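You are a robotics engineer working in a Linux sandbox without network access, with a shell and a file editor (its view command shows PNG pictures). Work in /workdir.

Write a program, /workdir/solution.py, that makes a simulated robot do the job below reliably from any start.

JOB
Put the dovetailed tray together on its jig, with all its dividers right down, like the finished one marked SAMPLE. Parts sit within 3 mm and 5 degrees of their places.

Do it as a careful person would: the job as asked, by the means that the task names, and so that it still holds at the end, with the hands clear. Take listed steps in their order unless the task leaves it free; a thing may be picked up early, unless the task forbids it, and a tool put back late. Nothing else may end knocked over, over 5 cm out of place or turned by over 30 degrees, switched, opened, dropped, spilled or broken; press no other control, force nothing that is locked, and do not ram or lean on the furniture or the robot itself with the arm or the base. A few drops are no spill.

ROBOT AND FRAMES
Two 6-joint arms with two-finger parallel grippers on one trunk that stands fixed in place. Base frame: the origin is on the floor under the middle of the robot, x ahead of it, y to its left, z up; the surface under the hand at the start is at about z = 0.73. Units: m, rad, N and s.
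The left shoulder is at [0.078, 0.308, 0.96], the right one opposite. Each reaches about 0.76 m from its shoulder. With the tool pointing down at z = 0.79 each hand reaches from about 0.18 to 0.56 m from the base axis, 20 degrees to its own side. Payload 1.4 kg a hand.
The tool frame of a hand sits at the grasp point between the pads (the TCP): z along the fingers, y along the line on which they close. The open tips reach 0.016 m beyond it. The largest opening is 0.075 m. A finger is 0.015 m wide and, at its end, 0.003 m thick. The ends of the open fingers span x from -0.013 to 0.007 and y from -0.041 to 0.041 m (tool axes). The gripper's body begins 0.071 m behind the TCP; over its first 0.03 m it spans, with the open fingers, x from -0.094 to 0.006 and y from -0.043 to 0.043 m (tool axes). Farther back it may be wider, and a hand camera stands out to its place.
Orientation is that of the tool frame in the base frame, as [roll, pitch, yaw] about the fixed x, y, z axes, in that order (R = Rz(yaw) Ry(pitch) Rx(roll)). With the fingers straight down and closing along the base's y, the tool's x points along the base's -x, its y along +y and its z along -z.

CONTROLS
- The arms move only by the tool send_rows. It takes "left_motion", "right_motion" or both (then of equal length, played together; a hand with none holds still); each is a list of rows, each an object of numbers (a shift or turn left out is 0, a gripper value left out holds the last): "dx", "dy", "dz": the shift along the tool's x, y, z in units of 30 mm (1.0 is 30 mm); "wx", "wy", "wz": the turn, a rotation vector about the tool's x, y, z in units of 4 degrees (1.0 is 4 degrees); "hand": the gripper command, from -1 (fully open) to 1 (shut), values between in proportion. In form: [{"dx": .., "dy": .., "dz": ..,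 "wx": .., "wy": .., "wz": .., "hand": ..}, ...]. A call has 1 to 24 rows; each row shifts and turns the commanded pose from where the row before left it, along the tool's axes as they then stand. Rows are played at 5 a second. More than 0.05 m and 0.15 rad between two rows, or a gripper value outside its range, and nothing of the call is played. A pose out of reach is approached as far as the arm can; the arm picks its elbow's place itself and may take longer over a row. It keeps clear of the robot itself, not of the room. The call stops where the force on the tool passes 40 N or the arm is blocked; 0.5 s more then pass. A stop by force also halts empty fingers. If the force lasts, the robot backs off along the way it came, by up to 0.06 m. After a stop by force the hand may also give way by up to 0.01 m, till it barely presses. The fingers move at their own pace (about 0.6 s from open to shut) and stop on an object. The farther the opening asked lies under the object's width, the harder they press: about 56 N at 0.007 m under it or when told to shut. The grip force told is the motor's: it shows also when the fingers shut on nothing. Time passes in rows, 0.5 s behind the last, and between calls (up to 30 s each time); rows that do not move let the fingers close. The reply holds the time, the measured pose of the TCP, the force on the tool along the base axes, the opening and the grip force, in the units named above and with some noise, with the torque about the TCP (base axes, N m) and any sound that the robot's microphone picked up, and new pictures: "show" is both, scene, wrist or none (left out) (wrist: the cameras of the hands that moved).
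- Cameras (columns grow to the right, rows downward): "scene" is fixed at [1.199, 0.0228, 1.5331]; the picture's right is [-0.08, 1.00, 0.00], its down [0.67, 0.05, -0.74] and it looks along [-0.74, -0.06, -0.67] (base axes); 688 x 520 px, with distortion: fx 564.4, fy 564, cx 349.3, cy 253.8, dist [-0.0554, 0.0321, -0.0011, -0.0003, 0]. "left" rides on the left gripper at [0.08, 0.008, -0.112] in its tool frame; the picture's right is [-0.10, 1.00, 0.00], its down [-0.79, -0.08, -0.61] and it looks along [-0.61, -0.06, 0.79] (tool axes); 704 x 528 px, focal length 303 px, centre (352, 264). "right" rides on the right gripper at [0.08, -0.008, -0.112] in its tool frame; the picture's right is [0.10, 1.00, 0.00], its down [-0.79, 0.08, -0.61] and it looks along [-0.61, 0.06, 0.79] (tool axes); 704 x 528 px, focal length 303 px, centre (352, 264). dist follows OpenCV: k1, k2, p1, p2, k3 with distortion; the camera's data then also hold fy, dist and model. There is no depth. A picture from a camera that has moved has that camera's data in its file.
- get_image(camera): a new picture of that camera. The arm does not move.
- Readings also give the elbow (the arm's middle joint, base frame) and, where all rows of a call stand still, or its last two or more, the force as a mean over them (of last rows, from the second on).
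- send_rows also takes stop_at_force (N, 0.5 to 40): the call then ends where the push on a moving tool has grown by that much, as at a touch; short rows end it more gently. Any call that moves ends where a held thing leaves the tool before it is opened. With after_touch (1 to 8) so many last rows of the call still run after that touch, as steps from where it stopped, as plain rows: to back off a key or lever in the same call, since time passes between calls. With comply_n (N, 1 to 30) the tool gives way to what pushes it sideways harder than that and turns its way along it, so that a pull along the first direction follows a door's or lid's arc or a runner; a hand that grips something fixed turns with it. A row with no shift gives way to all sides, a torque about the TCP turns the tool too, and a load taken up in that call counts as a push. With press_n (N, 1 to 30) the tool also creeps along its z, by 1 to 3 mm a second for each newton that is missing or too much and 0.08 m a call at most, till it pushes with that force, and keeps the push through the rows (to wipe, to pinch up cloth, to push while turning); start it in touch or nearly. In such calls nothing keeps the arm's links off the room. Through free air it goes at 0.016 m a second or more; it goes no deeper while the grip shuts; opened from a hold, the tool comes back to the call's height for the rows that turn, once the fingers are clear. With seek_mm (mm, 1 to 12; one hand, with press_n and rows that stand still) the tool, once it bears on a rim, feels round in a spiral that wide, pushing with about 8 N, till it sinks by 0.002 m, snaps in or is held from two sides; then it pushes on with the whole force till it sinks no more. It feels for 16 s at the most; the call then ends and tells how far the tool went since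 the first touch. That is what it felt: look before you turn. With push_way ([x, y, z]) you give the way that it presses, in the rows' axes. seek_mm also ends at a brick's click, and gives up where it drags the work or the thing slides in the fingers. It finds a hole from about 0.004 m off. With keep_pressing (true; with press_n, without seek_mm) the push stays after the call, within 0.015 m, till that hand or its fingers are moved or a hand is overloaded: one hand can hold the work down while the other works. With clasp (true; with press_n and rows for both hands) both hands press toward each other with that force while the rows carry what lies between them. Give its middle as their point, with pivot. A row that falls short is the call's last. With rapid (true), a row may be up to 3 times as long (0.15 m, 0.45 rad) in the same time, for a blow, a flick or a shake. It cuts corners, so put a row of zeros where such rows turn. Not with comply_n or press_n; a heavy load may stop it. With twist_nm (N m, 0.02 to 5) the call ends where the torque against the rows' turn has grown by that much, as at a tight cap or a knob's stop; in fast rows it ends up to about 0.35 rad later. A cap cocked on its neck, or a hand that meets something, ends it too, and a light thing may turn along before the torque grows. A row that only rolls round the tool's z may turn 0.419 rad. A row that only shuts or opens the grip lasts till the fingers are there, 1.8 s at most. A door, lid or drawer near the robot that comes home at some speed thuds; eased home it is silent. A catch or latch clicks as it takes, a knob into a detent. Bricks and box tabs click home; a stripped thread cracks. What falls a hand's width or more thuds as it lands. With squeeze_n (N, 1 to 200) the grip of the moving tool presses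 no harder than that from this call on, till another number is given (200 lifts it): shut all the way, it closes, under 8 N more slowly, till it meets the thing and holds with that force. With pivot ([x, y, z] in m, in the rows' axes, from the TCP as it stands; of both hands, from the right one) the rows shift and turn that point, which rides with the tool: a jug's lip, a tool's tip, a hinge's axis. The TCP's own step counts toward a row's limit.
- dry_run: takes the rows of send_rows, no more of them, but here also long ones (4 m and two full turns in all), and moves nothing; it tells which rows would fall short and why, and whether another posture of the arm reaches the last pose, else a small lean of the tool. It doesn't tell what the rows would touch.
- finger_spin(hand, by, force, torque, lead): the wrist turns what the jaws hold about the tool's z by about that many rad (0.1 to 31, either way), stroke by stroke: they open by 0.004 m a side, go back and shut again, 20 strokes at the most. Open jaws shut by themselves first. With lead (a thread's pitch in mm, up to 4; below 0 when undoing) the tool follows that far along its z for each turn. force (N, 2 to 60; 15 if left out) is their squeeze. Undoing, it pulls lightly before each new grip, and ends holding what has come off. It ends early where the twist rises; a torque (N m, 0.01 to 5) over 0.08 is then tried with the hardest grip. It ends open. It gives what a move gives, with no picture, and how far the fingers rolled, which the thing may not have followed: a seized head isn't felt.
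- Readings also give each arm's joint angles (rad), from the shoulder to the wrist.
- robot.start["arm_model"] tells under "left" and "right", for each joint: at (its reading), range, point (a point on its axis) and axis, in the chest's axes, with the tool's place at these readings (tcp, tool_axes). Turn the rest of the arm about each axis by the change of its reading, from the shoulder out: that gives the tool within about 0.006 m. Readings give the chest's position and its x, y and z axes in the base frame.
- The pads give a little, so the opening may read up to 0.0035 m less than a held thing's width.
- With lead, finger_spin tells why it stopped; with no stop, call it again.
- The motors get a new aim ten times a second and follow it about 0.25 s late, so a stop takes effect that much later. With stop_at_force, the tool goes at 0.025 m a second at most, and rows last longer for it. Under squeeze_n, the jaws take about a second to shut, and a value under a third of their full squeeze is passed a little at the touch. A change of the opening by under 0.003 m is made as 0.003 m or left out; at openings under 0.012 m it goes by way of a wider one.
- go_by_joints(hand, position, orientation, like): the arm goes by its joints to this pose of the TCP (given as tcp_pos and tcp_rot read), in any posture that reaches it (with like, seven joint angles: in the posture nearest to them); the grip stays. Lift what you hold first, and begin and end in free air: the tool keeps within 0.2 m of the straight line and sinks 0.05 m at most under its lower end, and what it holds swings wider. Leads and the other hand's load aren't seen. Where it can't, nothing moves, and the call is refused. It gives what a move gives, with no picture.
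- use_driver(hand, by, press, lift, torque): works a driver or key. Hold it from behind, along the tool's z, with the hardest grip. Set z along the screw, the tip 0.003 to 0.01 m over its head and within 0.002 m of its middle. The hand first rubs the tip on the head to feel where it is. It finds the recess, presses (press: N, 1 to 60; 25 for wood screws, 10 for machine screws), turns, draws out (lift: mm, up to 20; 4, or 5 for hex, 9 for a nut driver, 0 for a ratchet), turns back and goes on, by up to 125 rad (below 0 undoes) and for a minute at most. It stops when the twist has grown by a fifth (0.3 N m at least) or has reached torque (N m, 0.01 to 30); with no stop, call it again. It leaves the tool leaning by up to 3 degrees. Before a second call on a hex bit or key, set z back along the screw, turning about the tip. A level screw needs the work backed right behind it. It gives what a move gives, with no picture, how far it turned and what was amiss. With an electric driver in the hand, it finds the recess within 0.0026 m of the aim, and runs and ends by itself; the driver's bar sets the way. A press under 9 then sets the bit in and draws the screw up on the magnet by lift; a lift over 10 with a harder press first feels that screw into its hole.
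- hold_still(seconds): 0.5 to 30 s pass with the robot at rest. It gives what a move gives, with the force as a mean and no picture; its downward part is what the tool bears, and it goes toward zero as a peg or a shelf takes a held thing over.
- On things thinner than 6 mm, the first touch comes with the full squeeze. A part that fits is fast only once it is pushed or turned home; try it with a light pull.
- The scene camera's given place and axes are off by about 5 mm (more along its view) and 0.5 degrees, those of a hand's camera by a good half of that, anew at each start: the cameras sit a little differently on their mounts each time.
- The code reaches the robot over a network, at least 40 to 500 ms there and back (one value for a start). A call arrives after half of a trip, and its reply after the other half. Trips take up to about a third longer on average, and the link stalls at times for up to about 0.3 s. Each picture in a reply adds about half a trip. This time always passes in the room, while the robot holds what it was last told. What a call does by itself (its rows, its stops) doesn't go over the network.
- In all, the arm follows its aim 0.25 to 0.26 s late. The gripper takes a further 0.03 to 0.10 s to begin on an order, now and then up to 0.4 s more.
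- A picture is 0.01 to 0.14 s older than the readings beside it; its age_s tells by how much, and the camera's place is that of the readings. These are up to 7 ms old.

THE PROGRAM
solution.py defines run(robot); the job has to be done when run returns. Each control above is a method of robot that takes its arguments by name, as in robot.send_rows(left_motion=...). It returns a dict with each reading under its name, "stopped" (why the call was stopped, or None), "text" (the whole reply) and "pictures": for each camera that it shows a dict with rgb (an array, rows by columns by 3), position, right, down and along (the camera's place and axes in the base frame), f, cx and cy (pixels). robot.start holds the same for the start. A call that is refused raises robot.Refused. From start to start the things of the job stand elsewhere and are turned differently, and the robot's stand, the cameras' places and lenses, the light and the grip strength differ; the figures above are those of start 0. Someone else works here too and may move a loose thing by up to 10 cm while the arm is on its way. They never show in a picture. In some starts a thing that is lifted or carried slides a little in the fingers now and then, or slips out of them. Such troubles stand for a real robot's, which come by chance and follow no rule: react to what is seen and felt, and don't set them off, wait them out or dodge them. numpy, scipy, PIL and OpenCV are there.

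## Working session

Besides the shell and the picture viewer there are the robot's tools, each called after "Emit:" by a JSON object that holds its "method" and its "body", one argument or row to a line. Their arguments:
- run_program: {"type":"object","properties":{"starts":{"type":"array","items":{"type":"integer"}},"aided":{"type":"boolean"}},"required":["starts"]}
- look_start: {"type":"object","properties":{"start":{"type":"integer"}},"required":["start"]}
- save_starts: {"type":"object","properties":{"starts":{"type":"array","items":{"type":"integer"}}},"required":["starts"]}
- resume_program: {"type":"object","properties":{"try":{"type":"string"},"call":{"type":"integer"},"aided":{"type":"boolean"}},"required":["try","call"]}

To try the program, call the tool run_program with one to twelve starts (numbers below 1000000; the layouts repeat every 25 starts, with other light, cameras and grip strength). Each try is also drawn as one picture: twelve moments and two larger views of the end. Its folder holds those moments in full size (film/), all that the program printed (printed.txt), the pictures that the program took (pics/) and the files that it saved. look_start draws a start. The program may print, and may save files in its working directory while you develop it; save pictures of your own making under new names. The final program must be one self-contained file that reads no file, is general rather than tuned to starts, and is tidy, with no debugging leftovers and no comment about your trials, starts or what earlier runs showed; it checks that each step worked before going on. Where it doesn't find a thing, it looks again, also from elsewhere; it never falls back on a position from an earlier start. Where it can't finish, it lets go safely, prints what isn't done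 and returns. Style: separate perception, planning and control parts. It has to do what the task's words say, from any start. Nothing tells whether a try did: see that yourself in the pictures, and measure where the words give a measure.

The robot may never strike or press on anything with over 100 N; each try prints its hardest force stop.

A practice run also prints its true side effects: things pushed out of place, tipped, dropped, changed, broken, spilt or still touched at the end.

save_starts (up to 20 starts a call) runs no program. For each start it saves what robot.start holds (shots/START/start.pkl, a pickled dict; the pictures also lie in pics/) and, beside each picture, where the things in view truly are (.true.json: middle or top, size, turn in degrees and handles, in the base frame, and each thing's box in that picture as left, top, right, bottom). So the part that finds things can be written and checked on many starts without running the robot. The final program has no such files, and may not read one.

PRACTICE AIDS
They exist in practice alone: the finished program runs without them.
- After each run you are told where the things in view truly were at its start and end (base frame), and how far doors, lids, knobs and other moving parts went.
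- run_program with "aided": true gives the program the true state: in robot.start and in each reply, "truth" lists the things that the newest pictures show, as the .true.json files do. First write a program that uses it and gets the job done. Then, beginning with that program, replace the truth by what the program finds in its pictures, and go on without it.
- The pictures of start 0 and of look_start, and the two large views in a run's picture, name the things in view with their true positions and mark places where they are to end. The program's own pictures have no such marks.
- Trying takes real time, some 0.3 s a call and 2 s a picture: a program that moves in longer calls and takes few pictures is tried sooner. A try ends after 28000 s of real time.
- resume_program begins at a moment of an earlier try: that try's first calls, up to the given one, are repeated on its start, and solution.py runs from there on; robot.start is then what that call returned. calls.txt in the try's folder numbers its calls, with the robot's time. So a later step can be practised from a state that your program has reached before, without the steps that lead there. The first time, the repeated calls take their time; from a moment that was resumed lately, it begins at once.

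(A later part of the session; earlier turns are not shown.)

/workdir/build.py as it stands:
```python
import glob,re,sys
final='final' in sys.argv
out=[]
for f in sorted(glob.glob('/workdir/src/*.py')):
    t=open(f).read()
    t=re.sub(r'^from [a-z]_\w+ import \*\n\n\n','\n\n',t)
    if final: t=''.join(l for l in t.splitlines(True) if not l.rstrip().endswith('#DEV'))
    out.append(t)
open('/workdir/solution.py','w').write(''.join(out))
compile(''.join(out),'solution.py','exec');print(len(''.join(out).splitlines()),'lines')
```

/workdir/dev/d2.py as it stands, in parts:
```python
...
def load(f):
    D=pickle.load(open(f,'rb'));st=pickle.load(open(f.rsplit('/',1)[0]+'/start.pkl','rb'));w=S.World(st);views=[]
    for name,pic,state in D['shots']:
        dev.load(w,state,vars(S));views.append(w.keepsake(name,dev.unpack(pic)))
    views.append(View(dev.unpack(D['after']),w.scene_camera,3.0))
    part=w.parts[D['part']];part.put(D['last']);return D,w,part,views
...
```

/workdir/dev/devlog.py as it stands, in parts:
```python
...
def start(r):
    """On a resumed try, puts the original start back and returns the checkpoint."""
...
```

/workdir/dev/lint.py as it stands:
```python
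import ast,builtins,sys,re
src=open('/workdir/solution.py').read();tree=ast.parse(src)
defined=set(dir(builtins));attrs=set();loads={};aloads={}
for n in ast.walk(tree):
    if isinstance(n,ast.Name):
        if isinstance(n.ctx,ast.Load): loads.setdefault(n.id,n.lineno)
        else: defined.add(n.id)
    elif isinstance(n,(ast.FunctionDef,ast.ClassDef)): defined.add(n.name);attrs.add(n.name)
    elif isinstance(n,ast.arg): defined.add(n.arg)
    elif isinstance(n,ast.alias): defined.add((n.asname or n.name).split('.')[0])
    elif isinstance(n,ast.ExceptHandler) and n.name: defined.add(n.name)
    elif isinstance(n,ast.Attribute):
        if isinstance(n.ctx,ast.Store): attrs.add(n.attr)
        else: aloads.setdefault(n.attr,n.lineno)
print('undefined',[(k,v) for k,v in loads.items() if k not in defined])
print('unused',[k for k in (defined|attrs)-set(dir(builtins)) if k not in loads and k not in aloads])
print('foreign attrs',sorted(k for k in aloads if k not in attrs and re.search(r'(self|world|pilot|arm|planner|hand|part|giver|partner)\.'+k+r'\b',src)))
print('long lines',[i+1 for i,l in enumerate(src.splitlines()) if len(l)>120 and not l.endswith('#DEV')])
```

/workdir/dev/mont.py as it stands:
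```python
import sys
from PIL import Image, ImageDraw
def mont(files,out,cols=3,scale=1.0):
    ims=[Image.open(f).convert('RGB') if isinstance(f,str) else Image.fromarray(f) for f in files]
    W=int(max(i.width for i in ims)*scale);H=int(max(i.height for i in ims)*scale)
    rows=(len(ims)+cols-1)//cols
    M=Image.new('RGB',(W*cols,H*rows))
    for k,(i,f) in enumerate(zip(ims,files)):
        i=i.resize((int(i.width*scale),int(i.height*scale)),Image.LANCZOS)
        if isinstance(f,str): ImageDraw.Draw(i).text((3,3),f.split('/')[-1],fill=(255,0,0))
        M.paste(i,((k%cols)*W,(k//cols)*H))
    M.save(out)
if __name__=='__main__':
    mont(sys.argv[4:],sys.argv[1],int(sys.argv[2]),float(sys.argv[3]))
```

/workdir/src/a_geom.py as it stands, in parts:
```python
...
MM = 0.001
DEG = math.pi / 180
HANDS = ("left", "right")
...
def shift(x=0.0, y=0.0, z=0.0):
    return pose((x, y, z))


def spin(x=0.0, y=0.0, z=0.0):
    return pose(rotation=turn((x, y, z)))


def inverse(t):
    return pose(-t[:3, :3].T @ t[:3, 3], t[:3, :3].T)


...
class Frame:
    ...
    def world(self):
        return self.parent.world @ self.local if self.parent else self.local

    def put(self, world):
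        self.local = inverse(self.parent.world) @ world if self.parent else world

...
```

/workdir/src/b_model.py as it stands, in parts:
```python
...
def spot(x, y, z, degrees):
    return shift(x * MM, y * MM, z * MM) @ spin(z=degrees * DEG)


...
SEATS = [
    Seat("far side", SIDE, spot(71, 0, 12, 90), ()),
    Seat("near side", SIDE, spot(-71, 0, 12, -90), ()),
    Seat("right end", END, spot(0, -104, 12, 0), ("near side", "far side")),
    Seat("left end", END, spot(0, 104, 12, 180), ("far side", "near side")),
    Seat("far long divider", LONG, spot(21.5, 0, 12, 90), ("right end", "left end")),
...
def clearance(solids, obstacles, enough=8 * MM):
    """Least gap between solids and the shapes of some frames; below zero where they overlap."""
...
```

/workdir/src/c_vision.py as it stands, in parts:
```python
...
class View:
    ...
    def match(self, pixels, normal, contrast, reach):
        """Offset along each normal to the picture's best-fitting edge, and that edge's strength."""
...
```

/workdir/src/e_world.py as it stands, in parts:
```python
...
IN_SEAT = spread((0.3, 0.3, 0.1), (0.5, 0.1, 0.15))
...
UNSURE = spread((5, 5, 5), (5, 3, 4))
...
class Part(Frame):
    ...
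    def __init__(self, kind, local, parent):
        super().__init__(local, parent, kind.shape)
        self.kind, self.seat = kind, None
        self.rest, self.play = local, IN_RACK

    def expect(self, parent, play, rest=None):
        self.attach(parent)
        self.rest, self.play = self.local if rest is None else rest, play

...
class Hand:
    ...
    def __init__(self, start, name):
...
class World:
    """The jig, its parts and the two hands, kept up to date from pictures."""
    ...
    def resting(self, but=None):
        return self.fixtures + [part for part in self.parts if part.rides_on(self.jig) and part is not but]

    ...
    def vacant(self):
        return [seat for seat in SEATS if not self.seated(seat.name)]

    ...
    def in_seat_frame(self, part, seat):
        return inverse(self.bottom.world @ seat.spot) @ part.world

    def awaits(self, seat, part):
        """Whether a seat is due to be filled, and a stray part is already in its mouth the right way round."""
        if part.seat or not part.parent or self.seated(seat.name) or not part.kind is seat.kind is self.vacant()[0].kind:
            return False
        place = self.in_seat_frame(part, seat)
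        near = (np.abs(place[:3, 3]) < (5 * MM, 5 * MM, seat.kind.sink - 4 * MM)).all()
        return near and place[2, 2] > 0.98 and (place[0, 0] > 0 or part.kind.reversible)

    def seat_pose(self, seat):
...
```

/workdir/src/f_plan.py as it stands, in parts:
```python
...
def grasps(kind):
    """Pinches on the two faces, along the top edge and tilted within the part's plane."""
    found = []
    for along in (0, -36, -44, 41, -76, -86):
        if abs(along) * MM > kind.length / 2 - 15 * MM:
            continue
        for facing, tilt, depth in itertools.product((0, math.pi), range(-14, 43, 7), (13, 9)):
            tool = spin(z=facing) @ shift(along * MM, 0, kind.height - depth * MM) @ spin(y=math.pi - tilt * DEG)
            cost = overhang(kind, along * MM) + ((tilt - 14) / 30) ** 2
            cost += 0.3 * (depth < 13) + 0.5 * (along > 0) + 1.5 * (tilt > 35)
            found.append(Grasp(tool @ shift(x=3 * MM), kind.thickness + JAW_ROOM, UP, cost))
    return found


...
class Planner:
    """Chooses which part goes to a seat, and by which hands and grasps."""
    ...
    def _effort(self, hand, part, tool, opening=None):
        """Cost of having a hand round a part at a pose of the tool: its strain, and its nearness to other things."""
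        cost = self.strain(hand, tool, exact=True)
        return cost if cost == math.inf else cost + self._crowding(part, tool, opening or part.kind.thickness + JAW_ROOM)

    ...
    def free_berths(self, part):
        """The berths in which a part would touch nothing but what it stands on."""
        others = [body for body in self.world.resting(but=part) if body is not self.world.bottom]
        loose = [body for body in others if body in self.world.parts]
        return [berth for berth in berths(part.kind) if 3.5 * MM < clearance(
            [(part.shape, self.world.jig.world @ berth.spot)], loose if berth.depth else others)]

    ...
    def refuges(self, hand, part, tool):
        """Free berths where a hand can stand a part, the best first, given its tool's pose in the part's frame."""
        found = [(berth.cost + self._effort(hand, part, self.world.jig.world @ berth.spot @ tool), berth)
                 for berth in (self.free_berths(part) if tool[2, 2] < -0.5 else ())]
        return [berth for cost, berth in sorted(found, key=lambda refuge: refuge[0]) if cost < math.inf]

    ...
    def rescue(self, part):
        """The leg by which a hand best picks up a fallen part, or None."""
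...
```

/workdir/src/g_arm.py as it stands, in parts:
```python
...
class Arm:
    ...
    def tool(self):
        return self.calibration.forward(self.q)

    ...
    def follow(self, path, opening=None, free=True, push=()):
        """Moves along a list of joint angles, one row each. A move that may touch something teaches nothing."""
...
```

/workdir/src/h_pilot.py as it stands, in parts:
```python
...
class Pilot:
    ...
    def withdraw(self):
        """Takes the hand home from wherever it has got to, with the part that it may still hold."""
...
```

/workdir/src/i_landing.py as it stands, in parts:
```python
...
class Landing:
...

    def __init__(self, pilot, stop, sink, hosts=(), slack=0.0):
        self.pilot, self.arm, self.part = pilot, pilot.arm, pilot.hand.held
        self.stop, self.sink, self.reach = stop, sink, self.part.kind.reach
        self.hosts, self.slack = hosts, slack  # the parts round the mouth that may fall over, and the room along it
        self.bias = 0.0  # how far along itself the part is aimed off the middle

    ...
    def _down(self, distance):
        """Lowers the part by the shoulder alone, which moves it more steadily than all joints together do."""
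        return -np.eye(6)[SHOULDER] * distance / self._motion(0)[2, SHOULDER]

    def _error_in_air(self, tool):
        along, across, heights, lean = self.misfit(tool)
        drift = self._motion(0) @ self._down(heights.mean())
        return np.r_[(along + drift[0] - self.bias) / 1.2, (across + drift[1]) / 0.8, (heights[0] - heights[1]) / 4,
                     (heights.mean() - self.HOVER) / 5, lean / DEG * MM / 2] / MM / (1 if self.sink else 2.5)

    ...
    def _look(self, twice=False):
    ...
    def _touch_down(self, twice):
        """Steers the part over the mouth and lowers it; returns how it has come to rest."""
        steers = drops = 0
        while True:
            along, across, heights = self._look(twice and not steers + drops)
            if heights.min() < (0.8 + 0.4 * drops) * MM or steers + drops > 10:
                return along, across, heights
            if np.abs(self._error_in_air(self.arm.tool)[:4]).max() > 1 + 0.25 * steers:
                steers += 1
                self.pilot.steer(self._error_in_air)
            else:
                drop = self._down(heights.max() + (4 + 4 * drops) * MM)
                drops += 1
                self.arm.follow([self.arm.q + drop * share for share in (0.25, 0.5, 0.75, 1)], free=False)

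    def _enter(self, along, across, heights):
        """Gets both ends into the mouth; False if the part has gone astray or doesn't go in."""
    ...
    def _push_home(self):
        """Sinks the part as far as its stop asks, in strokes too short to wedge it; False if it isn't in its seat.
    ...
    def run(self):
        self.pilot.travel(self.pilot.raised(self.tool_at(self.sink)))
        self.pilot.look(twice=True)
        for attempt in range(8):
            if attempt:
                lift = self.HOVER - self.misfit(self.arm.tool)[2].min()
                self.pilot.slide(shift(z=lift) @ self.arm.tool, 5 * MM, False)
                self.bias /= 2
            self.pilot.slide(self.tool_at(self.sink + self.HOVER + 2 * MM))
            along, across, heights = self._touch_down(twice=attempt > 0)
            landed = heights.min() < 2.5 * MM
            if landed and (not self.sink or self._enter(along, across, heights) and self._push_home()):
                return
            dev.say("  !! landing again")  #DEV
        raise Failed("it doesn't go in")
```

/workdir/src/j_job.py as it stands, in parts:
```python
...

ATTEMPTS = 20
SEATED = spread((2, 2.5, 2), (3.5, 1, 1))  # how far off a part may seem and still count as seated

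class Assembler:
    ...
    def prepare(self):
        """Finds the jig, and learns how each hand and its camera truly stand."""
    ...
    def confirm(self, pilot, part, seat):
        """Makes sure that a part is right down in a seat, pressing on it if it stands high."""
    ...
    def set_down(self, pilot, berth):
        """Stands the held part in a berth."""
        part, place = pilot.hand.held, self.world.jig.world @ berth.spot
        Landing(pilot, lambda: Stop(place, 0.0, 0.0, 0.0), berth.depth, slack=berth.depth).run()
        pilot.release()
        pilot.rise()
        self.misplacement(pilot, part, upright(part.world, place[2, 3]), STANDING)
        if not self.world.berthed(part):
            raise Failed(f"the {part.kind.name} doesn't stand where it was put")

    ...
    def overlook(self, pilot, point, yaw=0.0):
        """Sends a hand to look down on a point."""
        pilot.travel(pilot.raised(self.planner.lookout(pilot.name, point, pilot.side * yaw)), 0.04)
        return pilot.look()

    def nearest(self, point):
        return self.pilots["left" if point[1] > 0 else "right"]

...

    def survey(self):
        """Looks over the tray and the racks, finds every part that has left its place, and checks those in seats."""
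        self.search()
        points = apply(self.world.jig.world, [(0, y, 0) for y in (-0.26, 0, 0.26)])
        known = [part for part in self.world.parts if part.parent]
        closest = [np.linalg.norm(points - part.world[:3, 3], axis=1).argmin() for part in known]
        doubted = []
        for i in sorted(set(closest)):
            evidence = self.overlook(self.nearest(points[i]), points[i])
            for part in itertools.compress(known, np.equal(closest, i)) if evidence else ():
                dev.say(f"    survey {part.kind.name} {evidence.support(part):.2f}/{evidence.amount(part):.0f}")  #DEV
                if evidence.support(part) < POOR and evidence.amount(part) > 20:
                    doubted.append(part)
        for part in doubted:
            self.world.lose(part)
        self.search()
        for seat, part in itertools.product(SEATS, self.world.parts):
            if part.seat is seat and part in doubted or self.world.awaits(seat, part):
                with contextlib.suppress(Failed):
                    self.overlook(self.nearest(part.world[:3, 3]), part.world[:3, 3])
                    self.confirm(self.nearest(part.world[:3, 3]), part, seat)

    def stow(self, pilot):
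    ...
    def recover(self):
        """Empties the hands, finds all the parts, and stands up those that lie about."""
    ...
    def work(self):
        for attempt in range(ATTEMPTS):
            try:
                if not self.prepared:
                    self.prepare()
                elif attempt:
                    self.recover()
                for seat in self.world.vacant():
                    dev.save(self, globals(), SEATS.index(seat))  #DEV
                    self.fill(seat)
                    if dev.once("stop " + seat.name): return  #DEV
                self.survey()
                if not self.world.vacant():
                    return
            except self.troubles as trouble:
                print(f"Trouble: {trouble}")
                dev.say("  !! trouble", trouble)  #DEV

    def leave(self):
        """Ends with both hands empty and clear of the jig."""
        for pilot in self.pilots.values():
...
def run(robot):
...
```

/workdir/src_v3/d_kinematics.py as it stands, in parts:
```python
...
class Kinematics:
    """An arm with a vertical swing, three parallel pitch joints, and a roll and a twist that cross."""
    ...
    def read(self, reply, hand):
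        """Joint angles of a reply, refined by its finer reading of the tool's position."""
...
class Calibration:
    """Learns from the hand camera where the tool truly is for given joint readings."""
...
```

```bash
cd /workdir; cat > dev/sup.py <<'EOF'
import glob,re,sys,numpy as np
for r in sorted(glob.glob('/workdir/runs/'+sys.argv[1]+'/dev.txt')):
    s=[];big=[]
    for l in open(r):
        m=re.match(r'  pic (\d+) t=\d+ ([\d.]+)/(\d+) surprise \[([^\]]*)\]',l)
        if m:
            v=np.array(m[4].split(),float);s.append((int(m[1]),float(m[2]),int(m[3]),np.linalg.norm(v[:3]),np.linalg.norm(v[3:])))
    if not s: continue
    s=np.array(s);print(r[14:-8],len(s),'support min/5%/med',s[:,1].min(),np.percentile(s[:,1],5).round(2),np.median(s[:,1]),'amount min',s[:,2].min(),'<.6:',s[s[:,1]<.6,0].astype(int)[:25],'surprise 95%',np.percentile(s[4:,3],95).round(1),np.percentile(s[4:,4],95).round(2),'max',s[4:,3].max().round(1),s[4:,4].max().round(1))
EOF
python dev/sup.py '01[6-9]*'
```

```text
016_start121 367 support min/5%/med 0.42 0.56 0.76 amount min 188.0 <.6: [169 170 171 173 175 251 252 253 254 259 260 261 262 266 267 268 269 270
 271 272 273 278 279 281 282] surprise 95% 2.1 0.54 max 5.6 3.5
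016_start126 395 support min/5%/med 0.61 0.75 0.84 amount min 225.0 <.6: [] surprise 95% 2.1 0.37 max 7.9 1.0
017_start202 106 support min/5%/med 0.66 0.71 0.855 amount min 319.0 <.6: [] surprise 95% 1.9 0.42 max 6.1 0.9
017_start205 14 support min/5%/med 0.77 0.8 0.86 amount min 548.0 <.6: [] surprise 95% 3.9 0.48 max 4.8 0.6
017_start208 68 support min/5%/med 0.44 0.54 0.74 amount min 578.0 <.6: [26 50 51 56 61 62 64 66 67 68 69 70] surprise 95% 3.2 0.56 max 4.6 0.9
017_start212 93 support min/5%/med 0.61 0.64 0.84 amount min 234.0 <.6: [] surprise 95% 2.1 0.34 max 4.3 0.7
018_start302 81 support min/5%/med 0.63 0.71 0.83 amount min 317.0 <.6: [] surprise 95% 2.7 0.42 max 6.2 0.9
018_start303 134 support min/5%/med 0.73 0.8 0.87 amount min 245.0 <.6: [] surprise 95% 2.7 0.4 max 5.1 1.0
019_start304 289 support min/5%/med 0.51 0.69 0.82 amount min 202.0 <.6: [ 74 156] surprise 95% 2.7 0.42 max 8.3 0.9
019_start305 257 support min/5%/med 0.41 0.47 0.81 amount min 215.0 <.6: [ 65 169 170 171 172 173 174 175 176 177 178 179 180 181 183 184 185 186
 187 192] surprise 95% 2.9 0.41 max 8.8 2.9
```

```bash
cd /workdir && python - <<'EOF'
def sub(f,a,b,n=1):
    t=open(f).read(); assert t.count(a)>=1,(f,a); assert n==0 or t.count(a)==n,(f,a,t.count(a)); open(f,'w').write(t.replace(a,b))
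f='src/f_plan.py'
sub(f,'''        found = [(berth.cost + self._effort(hand, part, self.world.jig.world @ berth.spot @ tool), berth)
                 for berth in (self.free_berths(part) if tool[2, 2] < -0.5 else ())]
''','''        found = []
        for berth in self.free_berths(part) if tool[2, 2] < -0.5 else ():
            place = self.world.jig.world @ berth.spot @ tool
            looking_back = 1 + place[0, 0]
            found.append((berth.cost + 2 * looking_back + self._effort(hand, part, place), berth))
''')
f='src/i_landing.py'
sub(f,'''    def __init__(self, pilot, stop, sink, hosts=(), slack=0.0):
        self.pilot, self.arm, self.part = pilot, pilot.arm, pilot.hand.held
        self.stop, self.sink, self.reach = stop, sink, self.part.kind.reach
        self.hosts, self.slack = hosts, slack  # the parts round the mouth that may fall over, and the room along it
''','''    def __init__(self, pilot, stop, sink, hosts=(), rack=False):
        self.pilot, self.arm, self.part = pilot, pilot.arm, pilot.hand.held
        self.stop, self.sink = stop, sink
        self.hosts = hosts  # the parts round the mouth that may fall over
        self.reach, self.slack = (25 * MM, 14 * MM) if rack else (self.part.kind.reach, 0.0)
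''')
sub(f,'''        """Steers the part over the mouth and lowers it; returns how it has come to rest."""
        steers = drops = 0
        while True:
            along, across, heights = self._look(twice and not steers + drops)
            if heights.min() < (0.8 + 0.4 * drops) * MM or steers + drops > 10:
                return along, across, heights
            if np.abs(self._error_in_air(self.arm.tool)[:4]).max() > 1 + 0.25 * steers:
''','''        """Steers the part over the mouth and lowers it; returns how it has come to rest, or None if it hasn't."""
        steers = drops = 0
        while steers + drops < 12:
            along, across, heights = self._look(twice and not steers + drops)
            if heights.min() < (0.8 + (0.4 if self.sink else 1.5) * drops) * MM:
                return along, across, heights
            if np.abs(self._error_in_air(self.arm.tool)[:4]).max() > 1 + 0.25 * steers and (self.sink or not drops):
''')
sub(f,'''                self.arm.follow([self.arm.q + drop * share for share in (0.25, 0.5, 0.75, 1)], free=False)
''','''                self.arm.follow([self.arm.q + drop * share for share in (0.25, 0.5, 0.75, 1)], free=False)
        return None
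''')
sub(f,'''            along, across, heights = self._touch_down(twice=attempt > 0)
            landed = heights.min() < 2.5 * MM
            if landed and (not self.sink or self._enter(along, across, heights) and self._push_home()):
''','''            landed = self._touch_down(twice=attempt > 0)
            if landed and (not self.sink or self._enter(*landed) and self._push_home()):
''')
sub(f,'drop = self._down(heights.max() + (4 + 4 * drops) * MM)','drop = self._down(heights.max() + min(4 + 4 * drops, 16) * MM)')
f='src/j_job.py'
sub(f,'berth.depth, slack=berth.depth).run()','berth.depth, rack=berth.depth > 0).run()')
sub(f,'''            if part.seat is seat and part in doubted or self.world.awaits(seat, part):
                with contextlib.suppress(Failed):
                    self.overlook(self.nearest(part.world[:3, 3]), part.world[:3, 3])
                    self.confirm(self.nearest(part.world[:3, 3]), part, seat)
''','''            if part.seat is seat and part in doubted or self.world.awaits(seat, part):
                self.inspect(part, seat)
''')
sub(f,'''    def survey(self):''','''    def inspect(self, part, seat):
        """Takes a close look at a part that seems to be in a seat, and presses it home if need be."""
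        found = part.world
        pilot = self.nearest(found[:3, 3])
        try:
            self.overlook(pilot, found[:3, 3])
            self.confirm(pilot, part, seat)
        except Failed as trouble:
            print(f"Trouble: {trouble}")
            for pilot in self.pilots.values():
                pilot.withdraw()
            if not part.seat:
                part.put(found)
                part.expect(self.world.bottom, UNSURE)

    def survey(self):''')
sub('src/e_world.py','''        place = self.in_seat_frame(part, seat)
        near = (np.abs(place[:3, 3]) < (5 * MM, 5 * MM, seat.kind.sink - 4 * MM)).all()
        return near and place[2, 2] > 0.98 and (place[0, 0] > 0 or part.kind.reversible)
''','''        upper = shift(z=0.7 * part.kind.height)
        place = inverse(upper) @ self.in_seat_frame(part, seat) @ upper
        near = (np.abs(place[:3, 3]) < (5 * MM, 5 * MM, seat.kind.sink - 4 * MM)).all()
        return near and place[2, 2] > 0.95 and (place[0, 0] > 0 or part.kind.reversible)
''')
EOF
python build.py; python dev/lint.py; sed -n '/def _touch_down/,/def _enter/p' src/i_landing.py
```

```text
2316 lines
undefined []
unused ['_']
foreign attrs ['COARSE', 'ENDS', 'HOVER', 'NOISE', 'PRIOR', 'RIPPLE', 'T']
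long lines [317, 434, 555, 689, 730, 763, 823, 826, 977, 1097, 1263, 1357, 1361, 1383, 1385]
    def _touch_down(self, twice):
        """Steers the part over the mouth and lowers it; returns how it has come to rest, or None if it hasn't."""
        steers = drops = 0
        while steers + drops < 12:
            along, across, heights = self._look(twice and not steers + drops)
            if heights.min() < (0.8 + (0.4 if self.sink else 1.5) * drops) * MM:
                return along, across, heights
            if np.abs(self._error_in_air(self.arm.tool)[:4]).max() > 1 + 0.25 * steers and (self.sink or not drops):
                steers += 1
                self.pilot.steer(self._error_in_air)
            else:
                drop = self._down(heights.max() + min(4 + 4 * drops, 16) * MM)
                drops += 1
                self.arm.follow([self.arm.q + drop * share for share in (0.25, 0.5, 0.75, 1)], free=False)
        return None

    def _enter(self, along, across, heights):
```

```bash
cd /workdir/dev; cat > s1.py <<'EOF'
from d2 import *
dev.ON=False
def gd(k,g):
    kind='edge' if abs(g.away[1])>.5 else 'top' if g.away[2]>.5 else 'foot' if g.away[2]<-.5 else 'end'
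    return f"{kind} x={g.tool[0,3]*1000:.0f} tilt={np.degrees(np.arccos(min(1,-g.away@g.tool[:3,2]))):.0f} open={g.opening*1000:.0f}"
st=pickle.load(open('/workdir/runs/019_start304/start.pkl','rb'))
def case(name,c,n,idx,x,y,z,yaw,roll):
    w=S.World(st);w.jig.local=shift(*c,0.75);P=Planner(w,{h:Calibration(Kinematics(st,h)) for h in HANDS})
    for seat in SEATS[:n]:
        p=next(p for i,p in enumerate(w.parts) if p.kind is seat.kind and not p.seat and i!=idx);p.expect(w.bottom,IN_SEAT,seat.spot);p.local=seat.spot;p.seat=seat
    p=w.parts[idx];k=p.kind;p.local=spot(x,y,z,yaw)@spin(x=roll*DEG)@shift(z=-k.height/2);p.expect(w.bottom,UNSURE)
    gap=clearance([(p.shape,p.world)],w.resting(but=p));t=time.time();leg=P.rescue(p)
    print(f'{name:34s}',c,f'gap {gap*1000:.1f} {time.time()-t:.0f}s',f"{leg.hand} {gd(k,leg.grasp)} cost {leg.cost:.1f}" if leg else 'NONE',flush=True)
C=[('far side out, flat on board',0,0,118,0,7,90,90),('far side out, leaning on bottom',0,0,101,0,13,90,75),('far side in',0,0,42,0,19,90,-90),
('near side out',1,0,-110,0,8,90,-75),('near side out table',1,0,-135,0,-13,90,-90),('side beside far side',1,0,36,0,19,90,-90),
('end flat between sides',2,2,0,-60,19,90,90),('end beyond far side',2,2,125,-60,7,90,90),('end between tray and rack',2,2,0,-140,20,0,30),
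('long flat diag in tray',4,4,0,0,15,72,90),('long between tray and rack',4,4,20,160,3,0,90),('long beside far side',4,4,110,30,3,90,90),('long against board',4,4,-124,60,-17,90,90),
('short between tray and rack',6,6,0,-146,20,0,10),('short far',6,6,120,-200,3,90,90),('short near rack',6,6,-75,-200,3,90,90),('short on rails',6,6,0,-320,27,0,90),('short in channel',6,6,0,0,32,90,20)]
for c in [[(0.53,0.005),(0.48,0.055)][int(sys.argv[1])]]:
    for a in C: case(a[0],c,*a[1:])
EOF
(timeout 570 python s1.py 0 > /tmp/a.txt 2>&1 & timeout 570 python s1.py 1 > /tmp/b.txt 2>&1; wait); cat /tmp/a.txt /tmp/b.txt
```

```text
far side out, flat on board        (0.53, 0.005) gap -2.4 0s NONE
far side out, leaning on bottom    (0.53, 0.005) gap -3.4 1s NONE
far side in                        (0.53, 0.005) gap 0.0 2s left edge x=46 tilt=28 open=68 cost 5.4
near side out                      (0.53, 0.005) gap -5.0 2s NONE
near side out table                (0.53, 0.005) gap 1.0 5s right edge x=-2 tilt=0 open=60 cost 5.5
side beside far side               (0.53, 0.005) gap -3.3 1s NONE
end flat between sides             (0.53, 0.005) gap 0.0 8s right edge x=-42 tilt=14 open=68 cost 3.1
end beyond far side                (0.53, 0.005) gap 0.0 0s NONE
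end between tray and rack          (0.53, 0.005) gap -4.3 2s NONE
long flat diag in tray             (0.53, 0.005) gap -1.8 1s right edge x=-9 tilt=28 open=60 cost 3.3
long between tray and rack         (0.53, 0.005) gap 0.0 2s left edge x=-46 tilt=14 open=50 cost 3.3
long beside far side               (0.53, 0.005) gap -2.7 0s NONE
long against board                 (0.53, 0.005) gap 2.0 3s NONE
short between tray and rack        (0.53, 0.005) gap -0.1 2s right top x=-6 tilt=14 open=26 cost 0.0
short far                          (0.53, 0.005) gap 0.0 0s NONE
short near rack                    (0.53, 0.005) gap -2.7 5s right edge x=50 tilt=0 open=52 cost 3.9
short on rails                     (0.53, 0.005) gap 0.2 3s right edge x=-6 tilt=14 open=60 cost 2.0
short in channel                   (0.53, 0.005) gap 0.4 2s NONE
far side out, flat on board        (0.48, 0.055) gap -2.4 0s NONE
far side out, leaning on bottom    (0.48, 0.055) gap -3.4 3s NONE
far side in                        (0.48, 0.055) gap 0.0 6s left edge x=46 tilt=14 open=68 cost 2.9
near side out                      (0.48, 0.055) gap -5.0 3s NONE
near side out table                (0.48, 0.055) gap 1.0 5s left edge x=-38 tilt=0 open=60 cost 5.5
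side beside far side               (0.48, 0.055) gap -3.3 2s NONE
end flat between sides             (0.48, 0.055) gap 0.0 7s right edge x=-46 tilt=14 open=68 cost 2.9
end beyond far side                (0.48, 0.055) gap 0.0 0s NONE
end between tray and rack          (0.48, 0.055) gap -4.3 3s NONE
long flat diag in tray             (0.48, 0.055) gap -1.8 9s left edge x=-2 tilt=0 open=60 cost 2.6
long between tray and rack         (0.48, 0.055) gap 0.0 2s left edge x=-46 tilt=14 open=50 cost 3.3
long beside far side               (0.48, 0.055) gap -2.7 0s NONE
long against board                 (0.48, 0.055) gap 2.0 3s NONE
short between tray and rack        (0.48, 0.055) gap -0.1 2s right top x=-2 tilt=0 open=26 cost 0.0
short far                          (0.48, 0.055) gap 0.0 0s NONE
short near rack                    (0.48, 0.055) gap -2.7 5s right edge x=34 tilt=14 open=52 cost 4.0
short on rails                     (0.48, 0.055) gap 0.2 3s right edge x=-2 tilt=0 open=60 cost 2.1
short in channel                   (0.48, 0.055) gap 0.4 3s NONE
```

```bash
cd /workdir && python - <<'EOF'
def sub(f,a,b,n=1):
    t=open(f).read(); assert t.count(a)>=1,(f,a); assert n==0 or t.count(a)==n,(f,a,t.count(a)); open(f,'w').write(t.replace(a,b))
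f='src/j_job.py'
sub(f,'ATTEMPTS = 20\n','PATIENCE = 12  # attempts in a row that get the tray no further\n')
sub(f,'''        for attempt in range(ATTEMPTS):
            try:
                if not self.prepared:
                    self.prepare()
                elif attempt:
                    self.recover()
''','''        attempts = Counter()  # by the least number of vacant seats so far
        while max(attempts.values(), default=0) < PATIENCE:
            try:
                if not self.prepared:
                    self.prepare()
                elif attempts:
                    self.recover()
''')
sub(f,'''                dev.say("  !! trouble", trouble)  #DEV

    def leave''','''                dev.say("  !! trouble", trouble)  #DEV
            attempts[min([len(self.world.vacant()), *attempts])] += 1

    def leave''')
EOF
python build.py; : > dev/faults.txt; rm -rf dev/modes
```

```text
2318 lines
```

Emit:
{"method": "run_program", "body": {
  "starts": [121,205],
  "aided": true
}}

```text
start 121: the program ran to its end; ended at 660 s after 493 calls; force stops 0; side effects: none; picture: runs/020_start121/film.png
truly, at the start (base frame, m): tray side middle [0.56, 0.395, 0.78], turned 0.0 degrees; tray side middle [0.56, 0.345, 0.78], turned 0.0 degrees; tray end middle [0.53, -0.261, 0.784], turned -90.0 degrees; tray end middle [0.53, -0.306, 0.784], turned -90.0 degrees; long divider middle [0.56, 0.299, 0.78], turned 0.0 degrees; long divider middle [0.56, 0.255, 0.78], turned 0.0 degrees; short divider middle [0.53, -0.113, 0.78], turned 0.0 degrees; short divider middle [0.53, -0.149, 0.78], turned 0.0 degrees; short divider middle [0.53, -0.185, 0.78], turned 0.0 degrees; short divider middle [0.53, -0.221, 0.78], turned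 0.0 degrees
truly, at the end (base frame, m): tray side middle [0.458, 0.055, 0.782], turned -90.0 degrees; tray side middle [0.601, 0.055, 0.782], turned 90.0 degrees; tray end middle [0.529, -0.049, 0.786], turned 90.0 degrees; tray end middle [0.529, 0.159, 0.786], turned -90.0 degrees; long divider middle [0.508, 0.055, 0.782], turned -90.0 degrees; long divider middle [0.551, 0.055, 0.782], turned -90.0 degrees; short divider middle [0.529, 0.035, 0.782], turned 0.0 degrees; short divider middle [0.529, 0.115, 0.782], turned 0.0 degrees; short divider middle [0.529, 0.075, 0.782], turned 0.0 degrees; short divider middle [0.529, -0.005, 0.782], turned 0.0 degrees
The tray is assembled.

start 205: the program ran to its end; ended at 561 s after 435 calls; force stops 0; side effects: none; picture: runs/020_start205/film.png
truly, at the start (base frame, m): tray side middle [0.51, 0.395, 0.78], turned 0.0 degrees; tray side middle [0.51, 0.345, 0.78], turned 0.0 degrees; tray end middle [0.48, -0.261, 0.784], turned -90.0 degrees; tray end middle [0.48, -0.306, 0.784], turned -90.0 degrees; long divider middle [0.51, 0.299, 0.78], turned 0.0 degrees; long divider middle [0.51, 0.255, 0.78], turned 0.0 degrees; short divider middle [0.48, -0.113, 0.78], turned 0.0 degrees; short divider middle [0.48, -0.149, 0.78], turned 0.0 degrees; short divider middle [0.48, -0.185, 0.78], turned 0.0 degrees; short divider middle [0.48, -0.221, 0.78], turned 0.0 degrees
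truly, at the end (base frame, m): tray side middle [0.408, 0.055, 0.782], turned -90.0 degrees; tray side middle [0.551, 0.055, 0.782], turned 90.0 degrees; tray end middle [0.479, -0.049, 0.786], turned 90.0 degrees; tray end middle [0.479, 0.159, 0.786], turned -90.0 degrees; long divider middle [0.458, 0.055, 0.782], turned -90.0 degrees; long divider middle [0.501, 0.055, 0.782], turned -90.0 degrees; short divider middle [0.479, 0.074, 0.782], turned 0.0 degrees; short divider middle [0.479, 0.035, 0.782], turned 0.0 degrees; short divider middle [0.479, 0.115, 0.782], turned 0.0 degrees; short divider middle [0.479, -0.005, 0.782], turned 0.0 degrees; tray bottom middle [0.48, 0.055, 0.756], turned -90.0 degrees
The tray is assembled.
```

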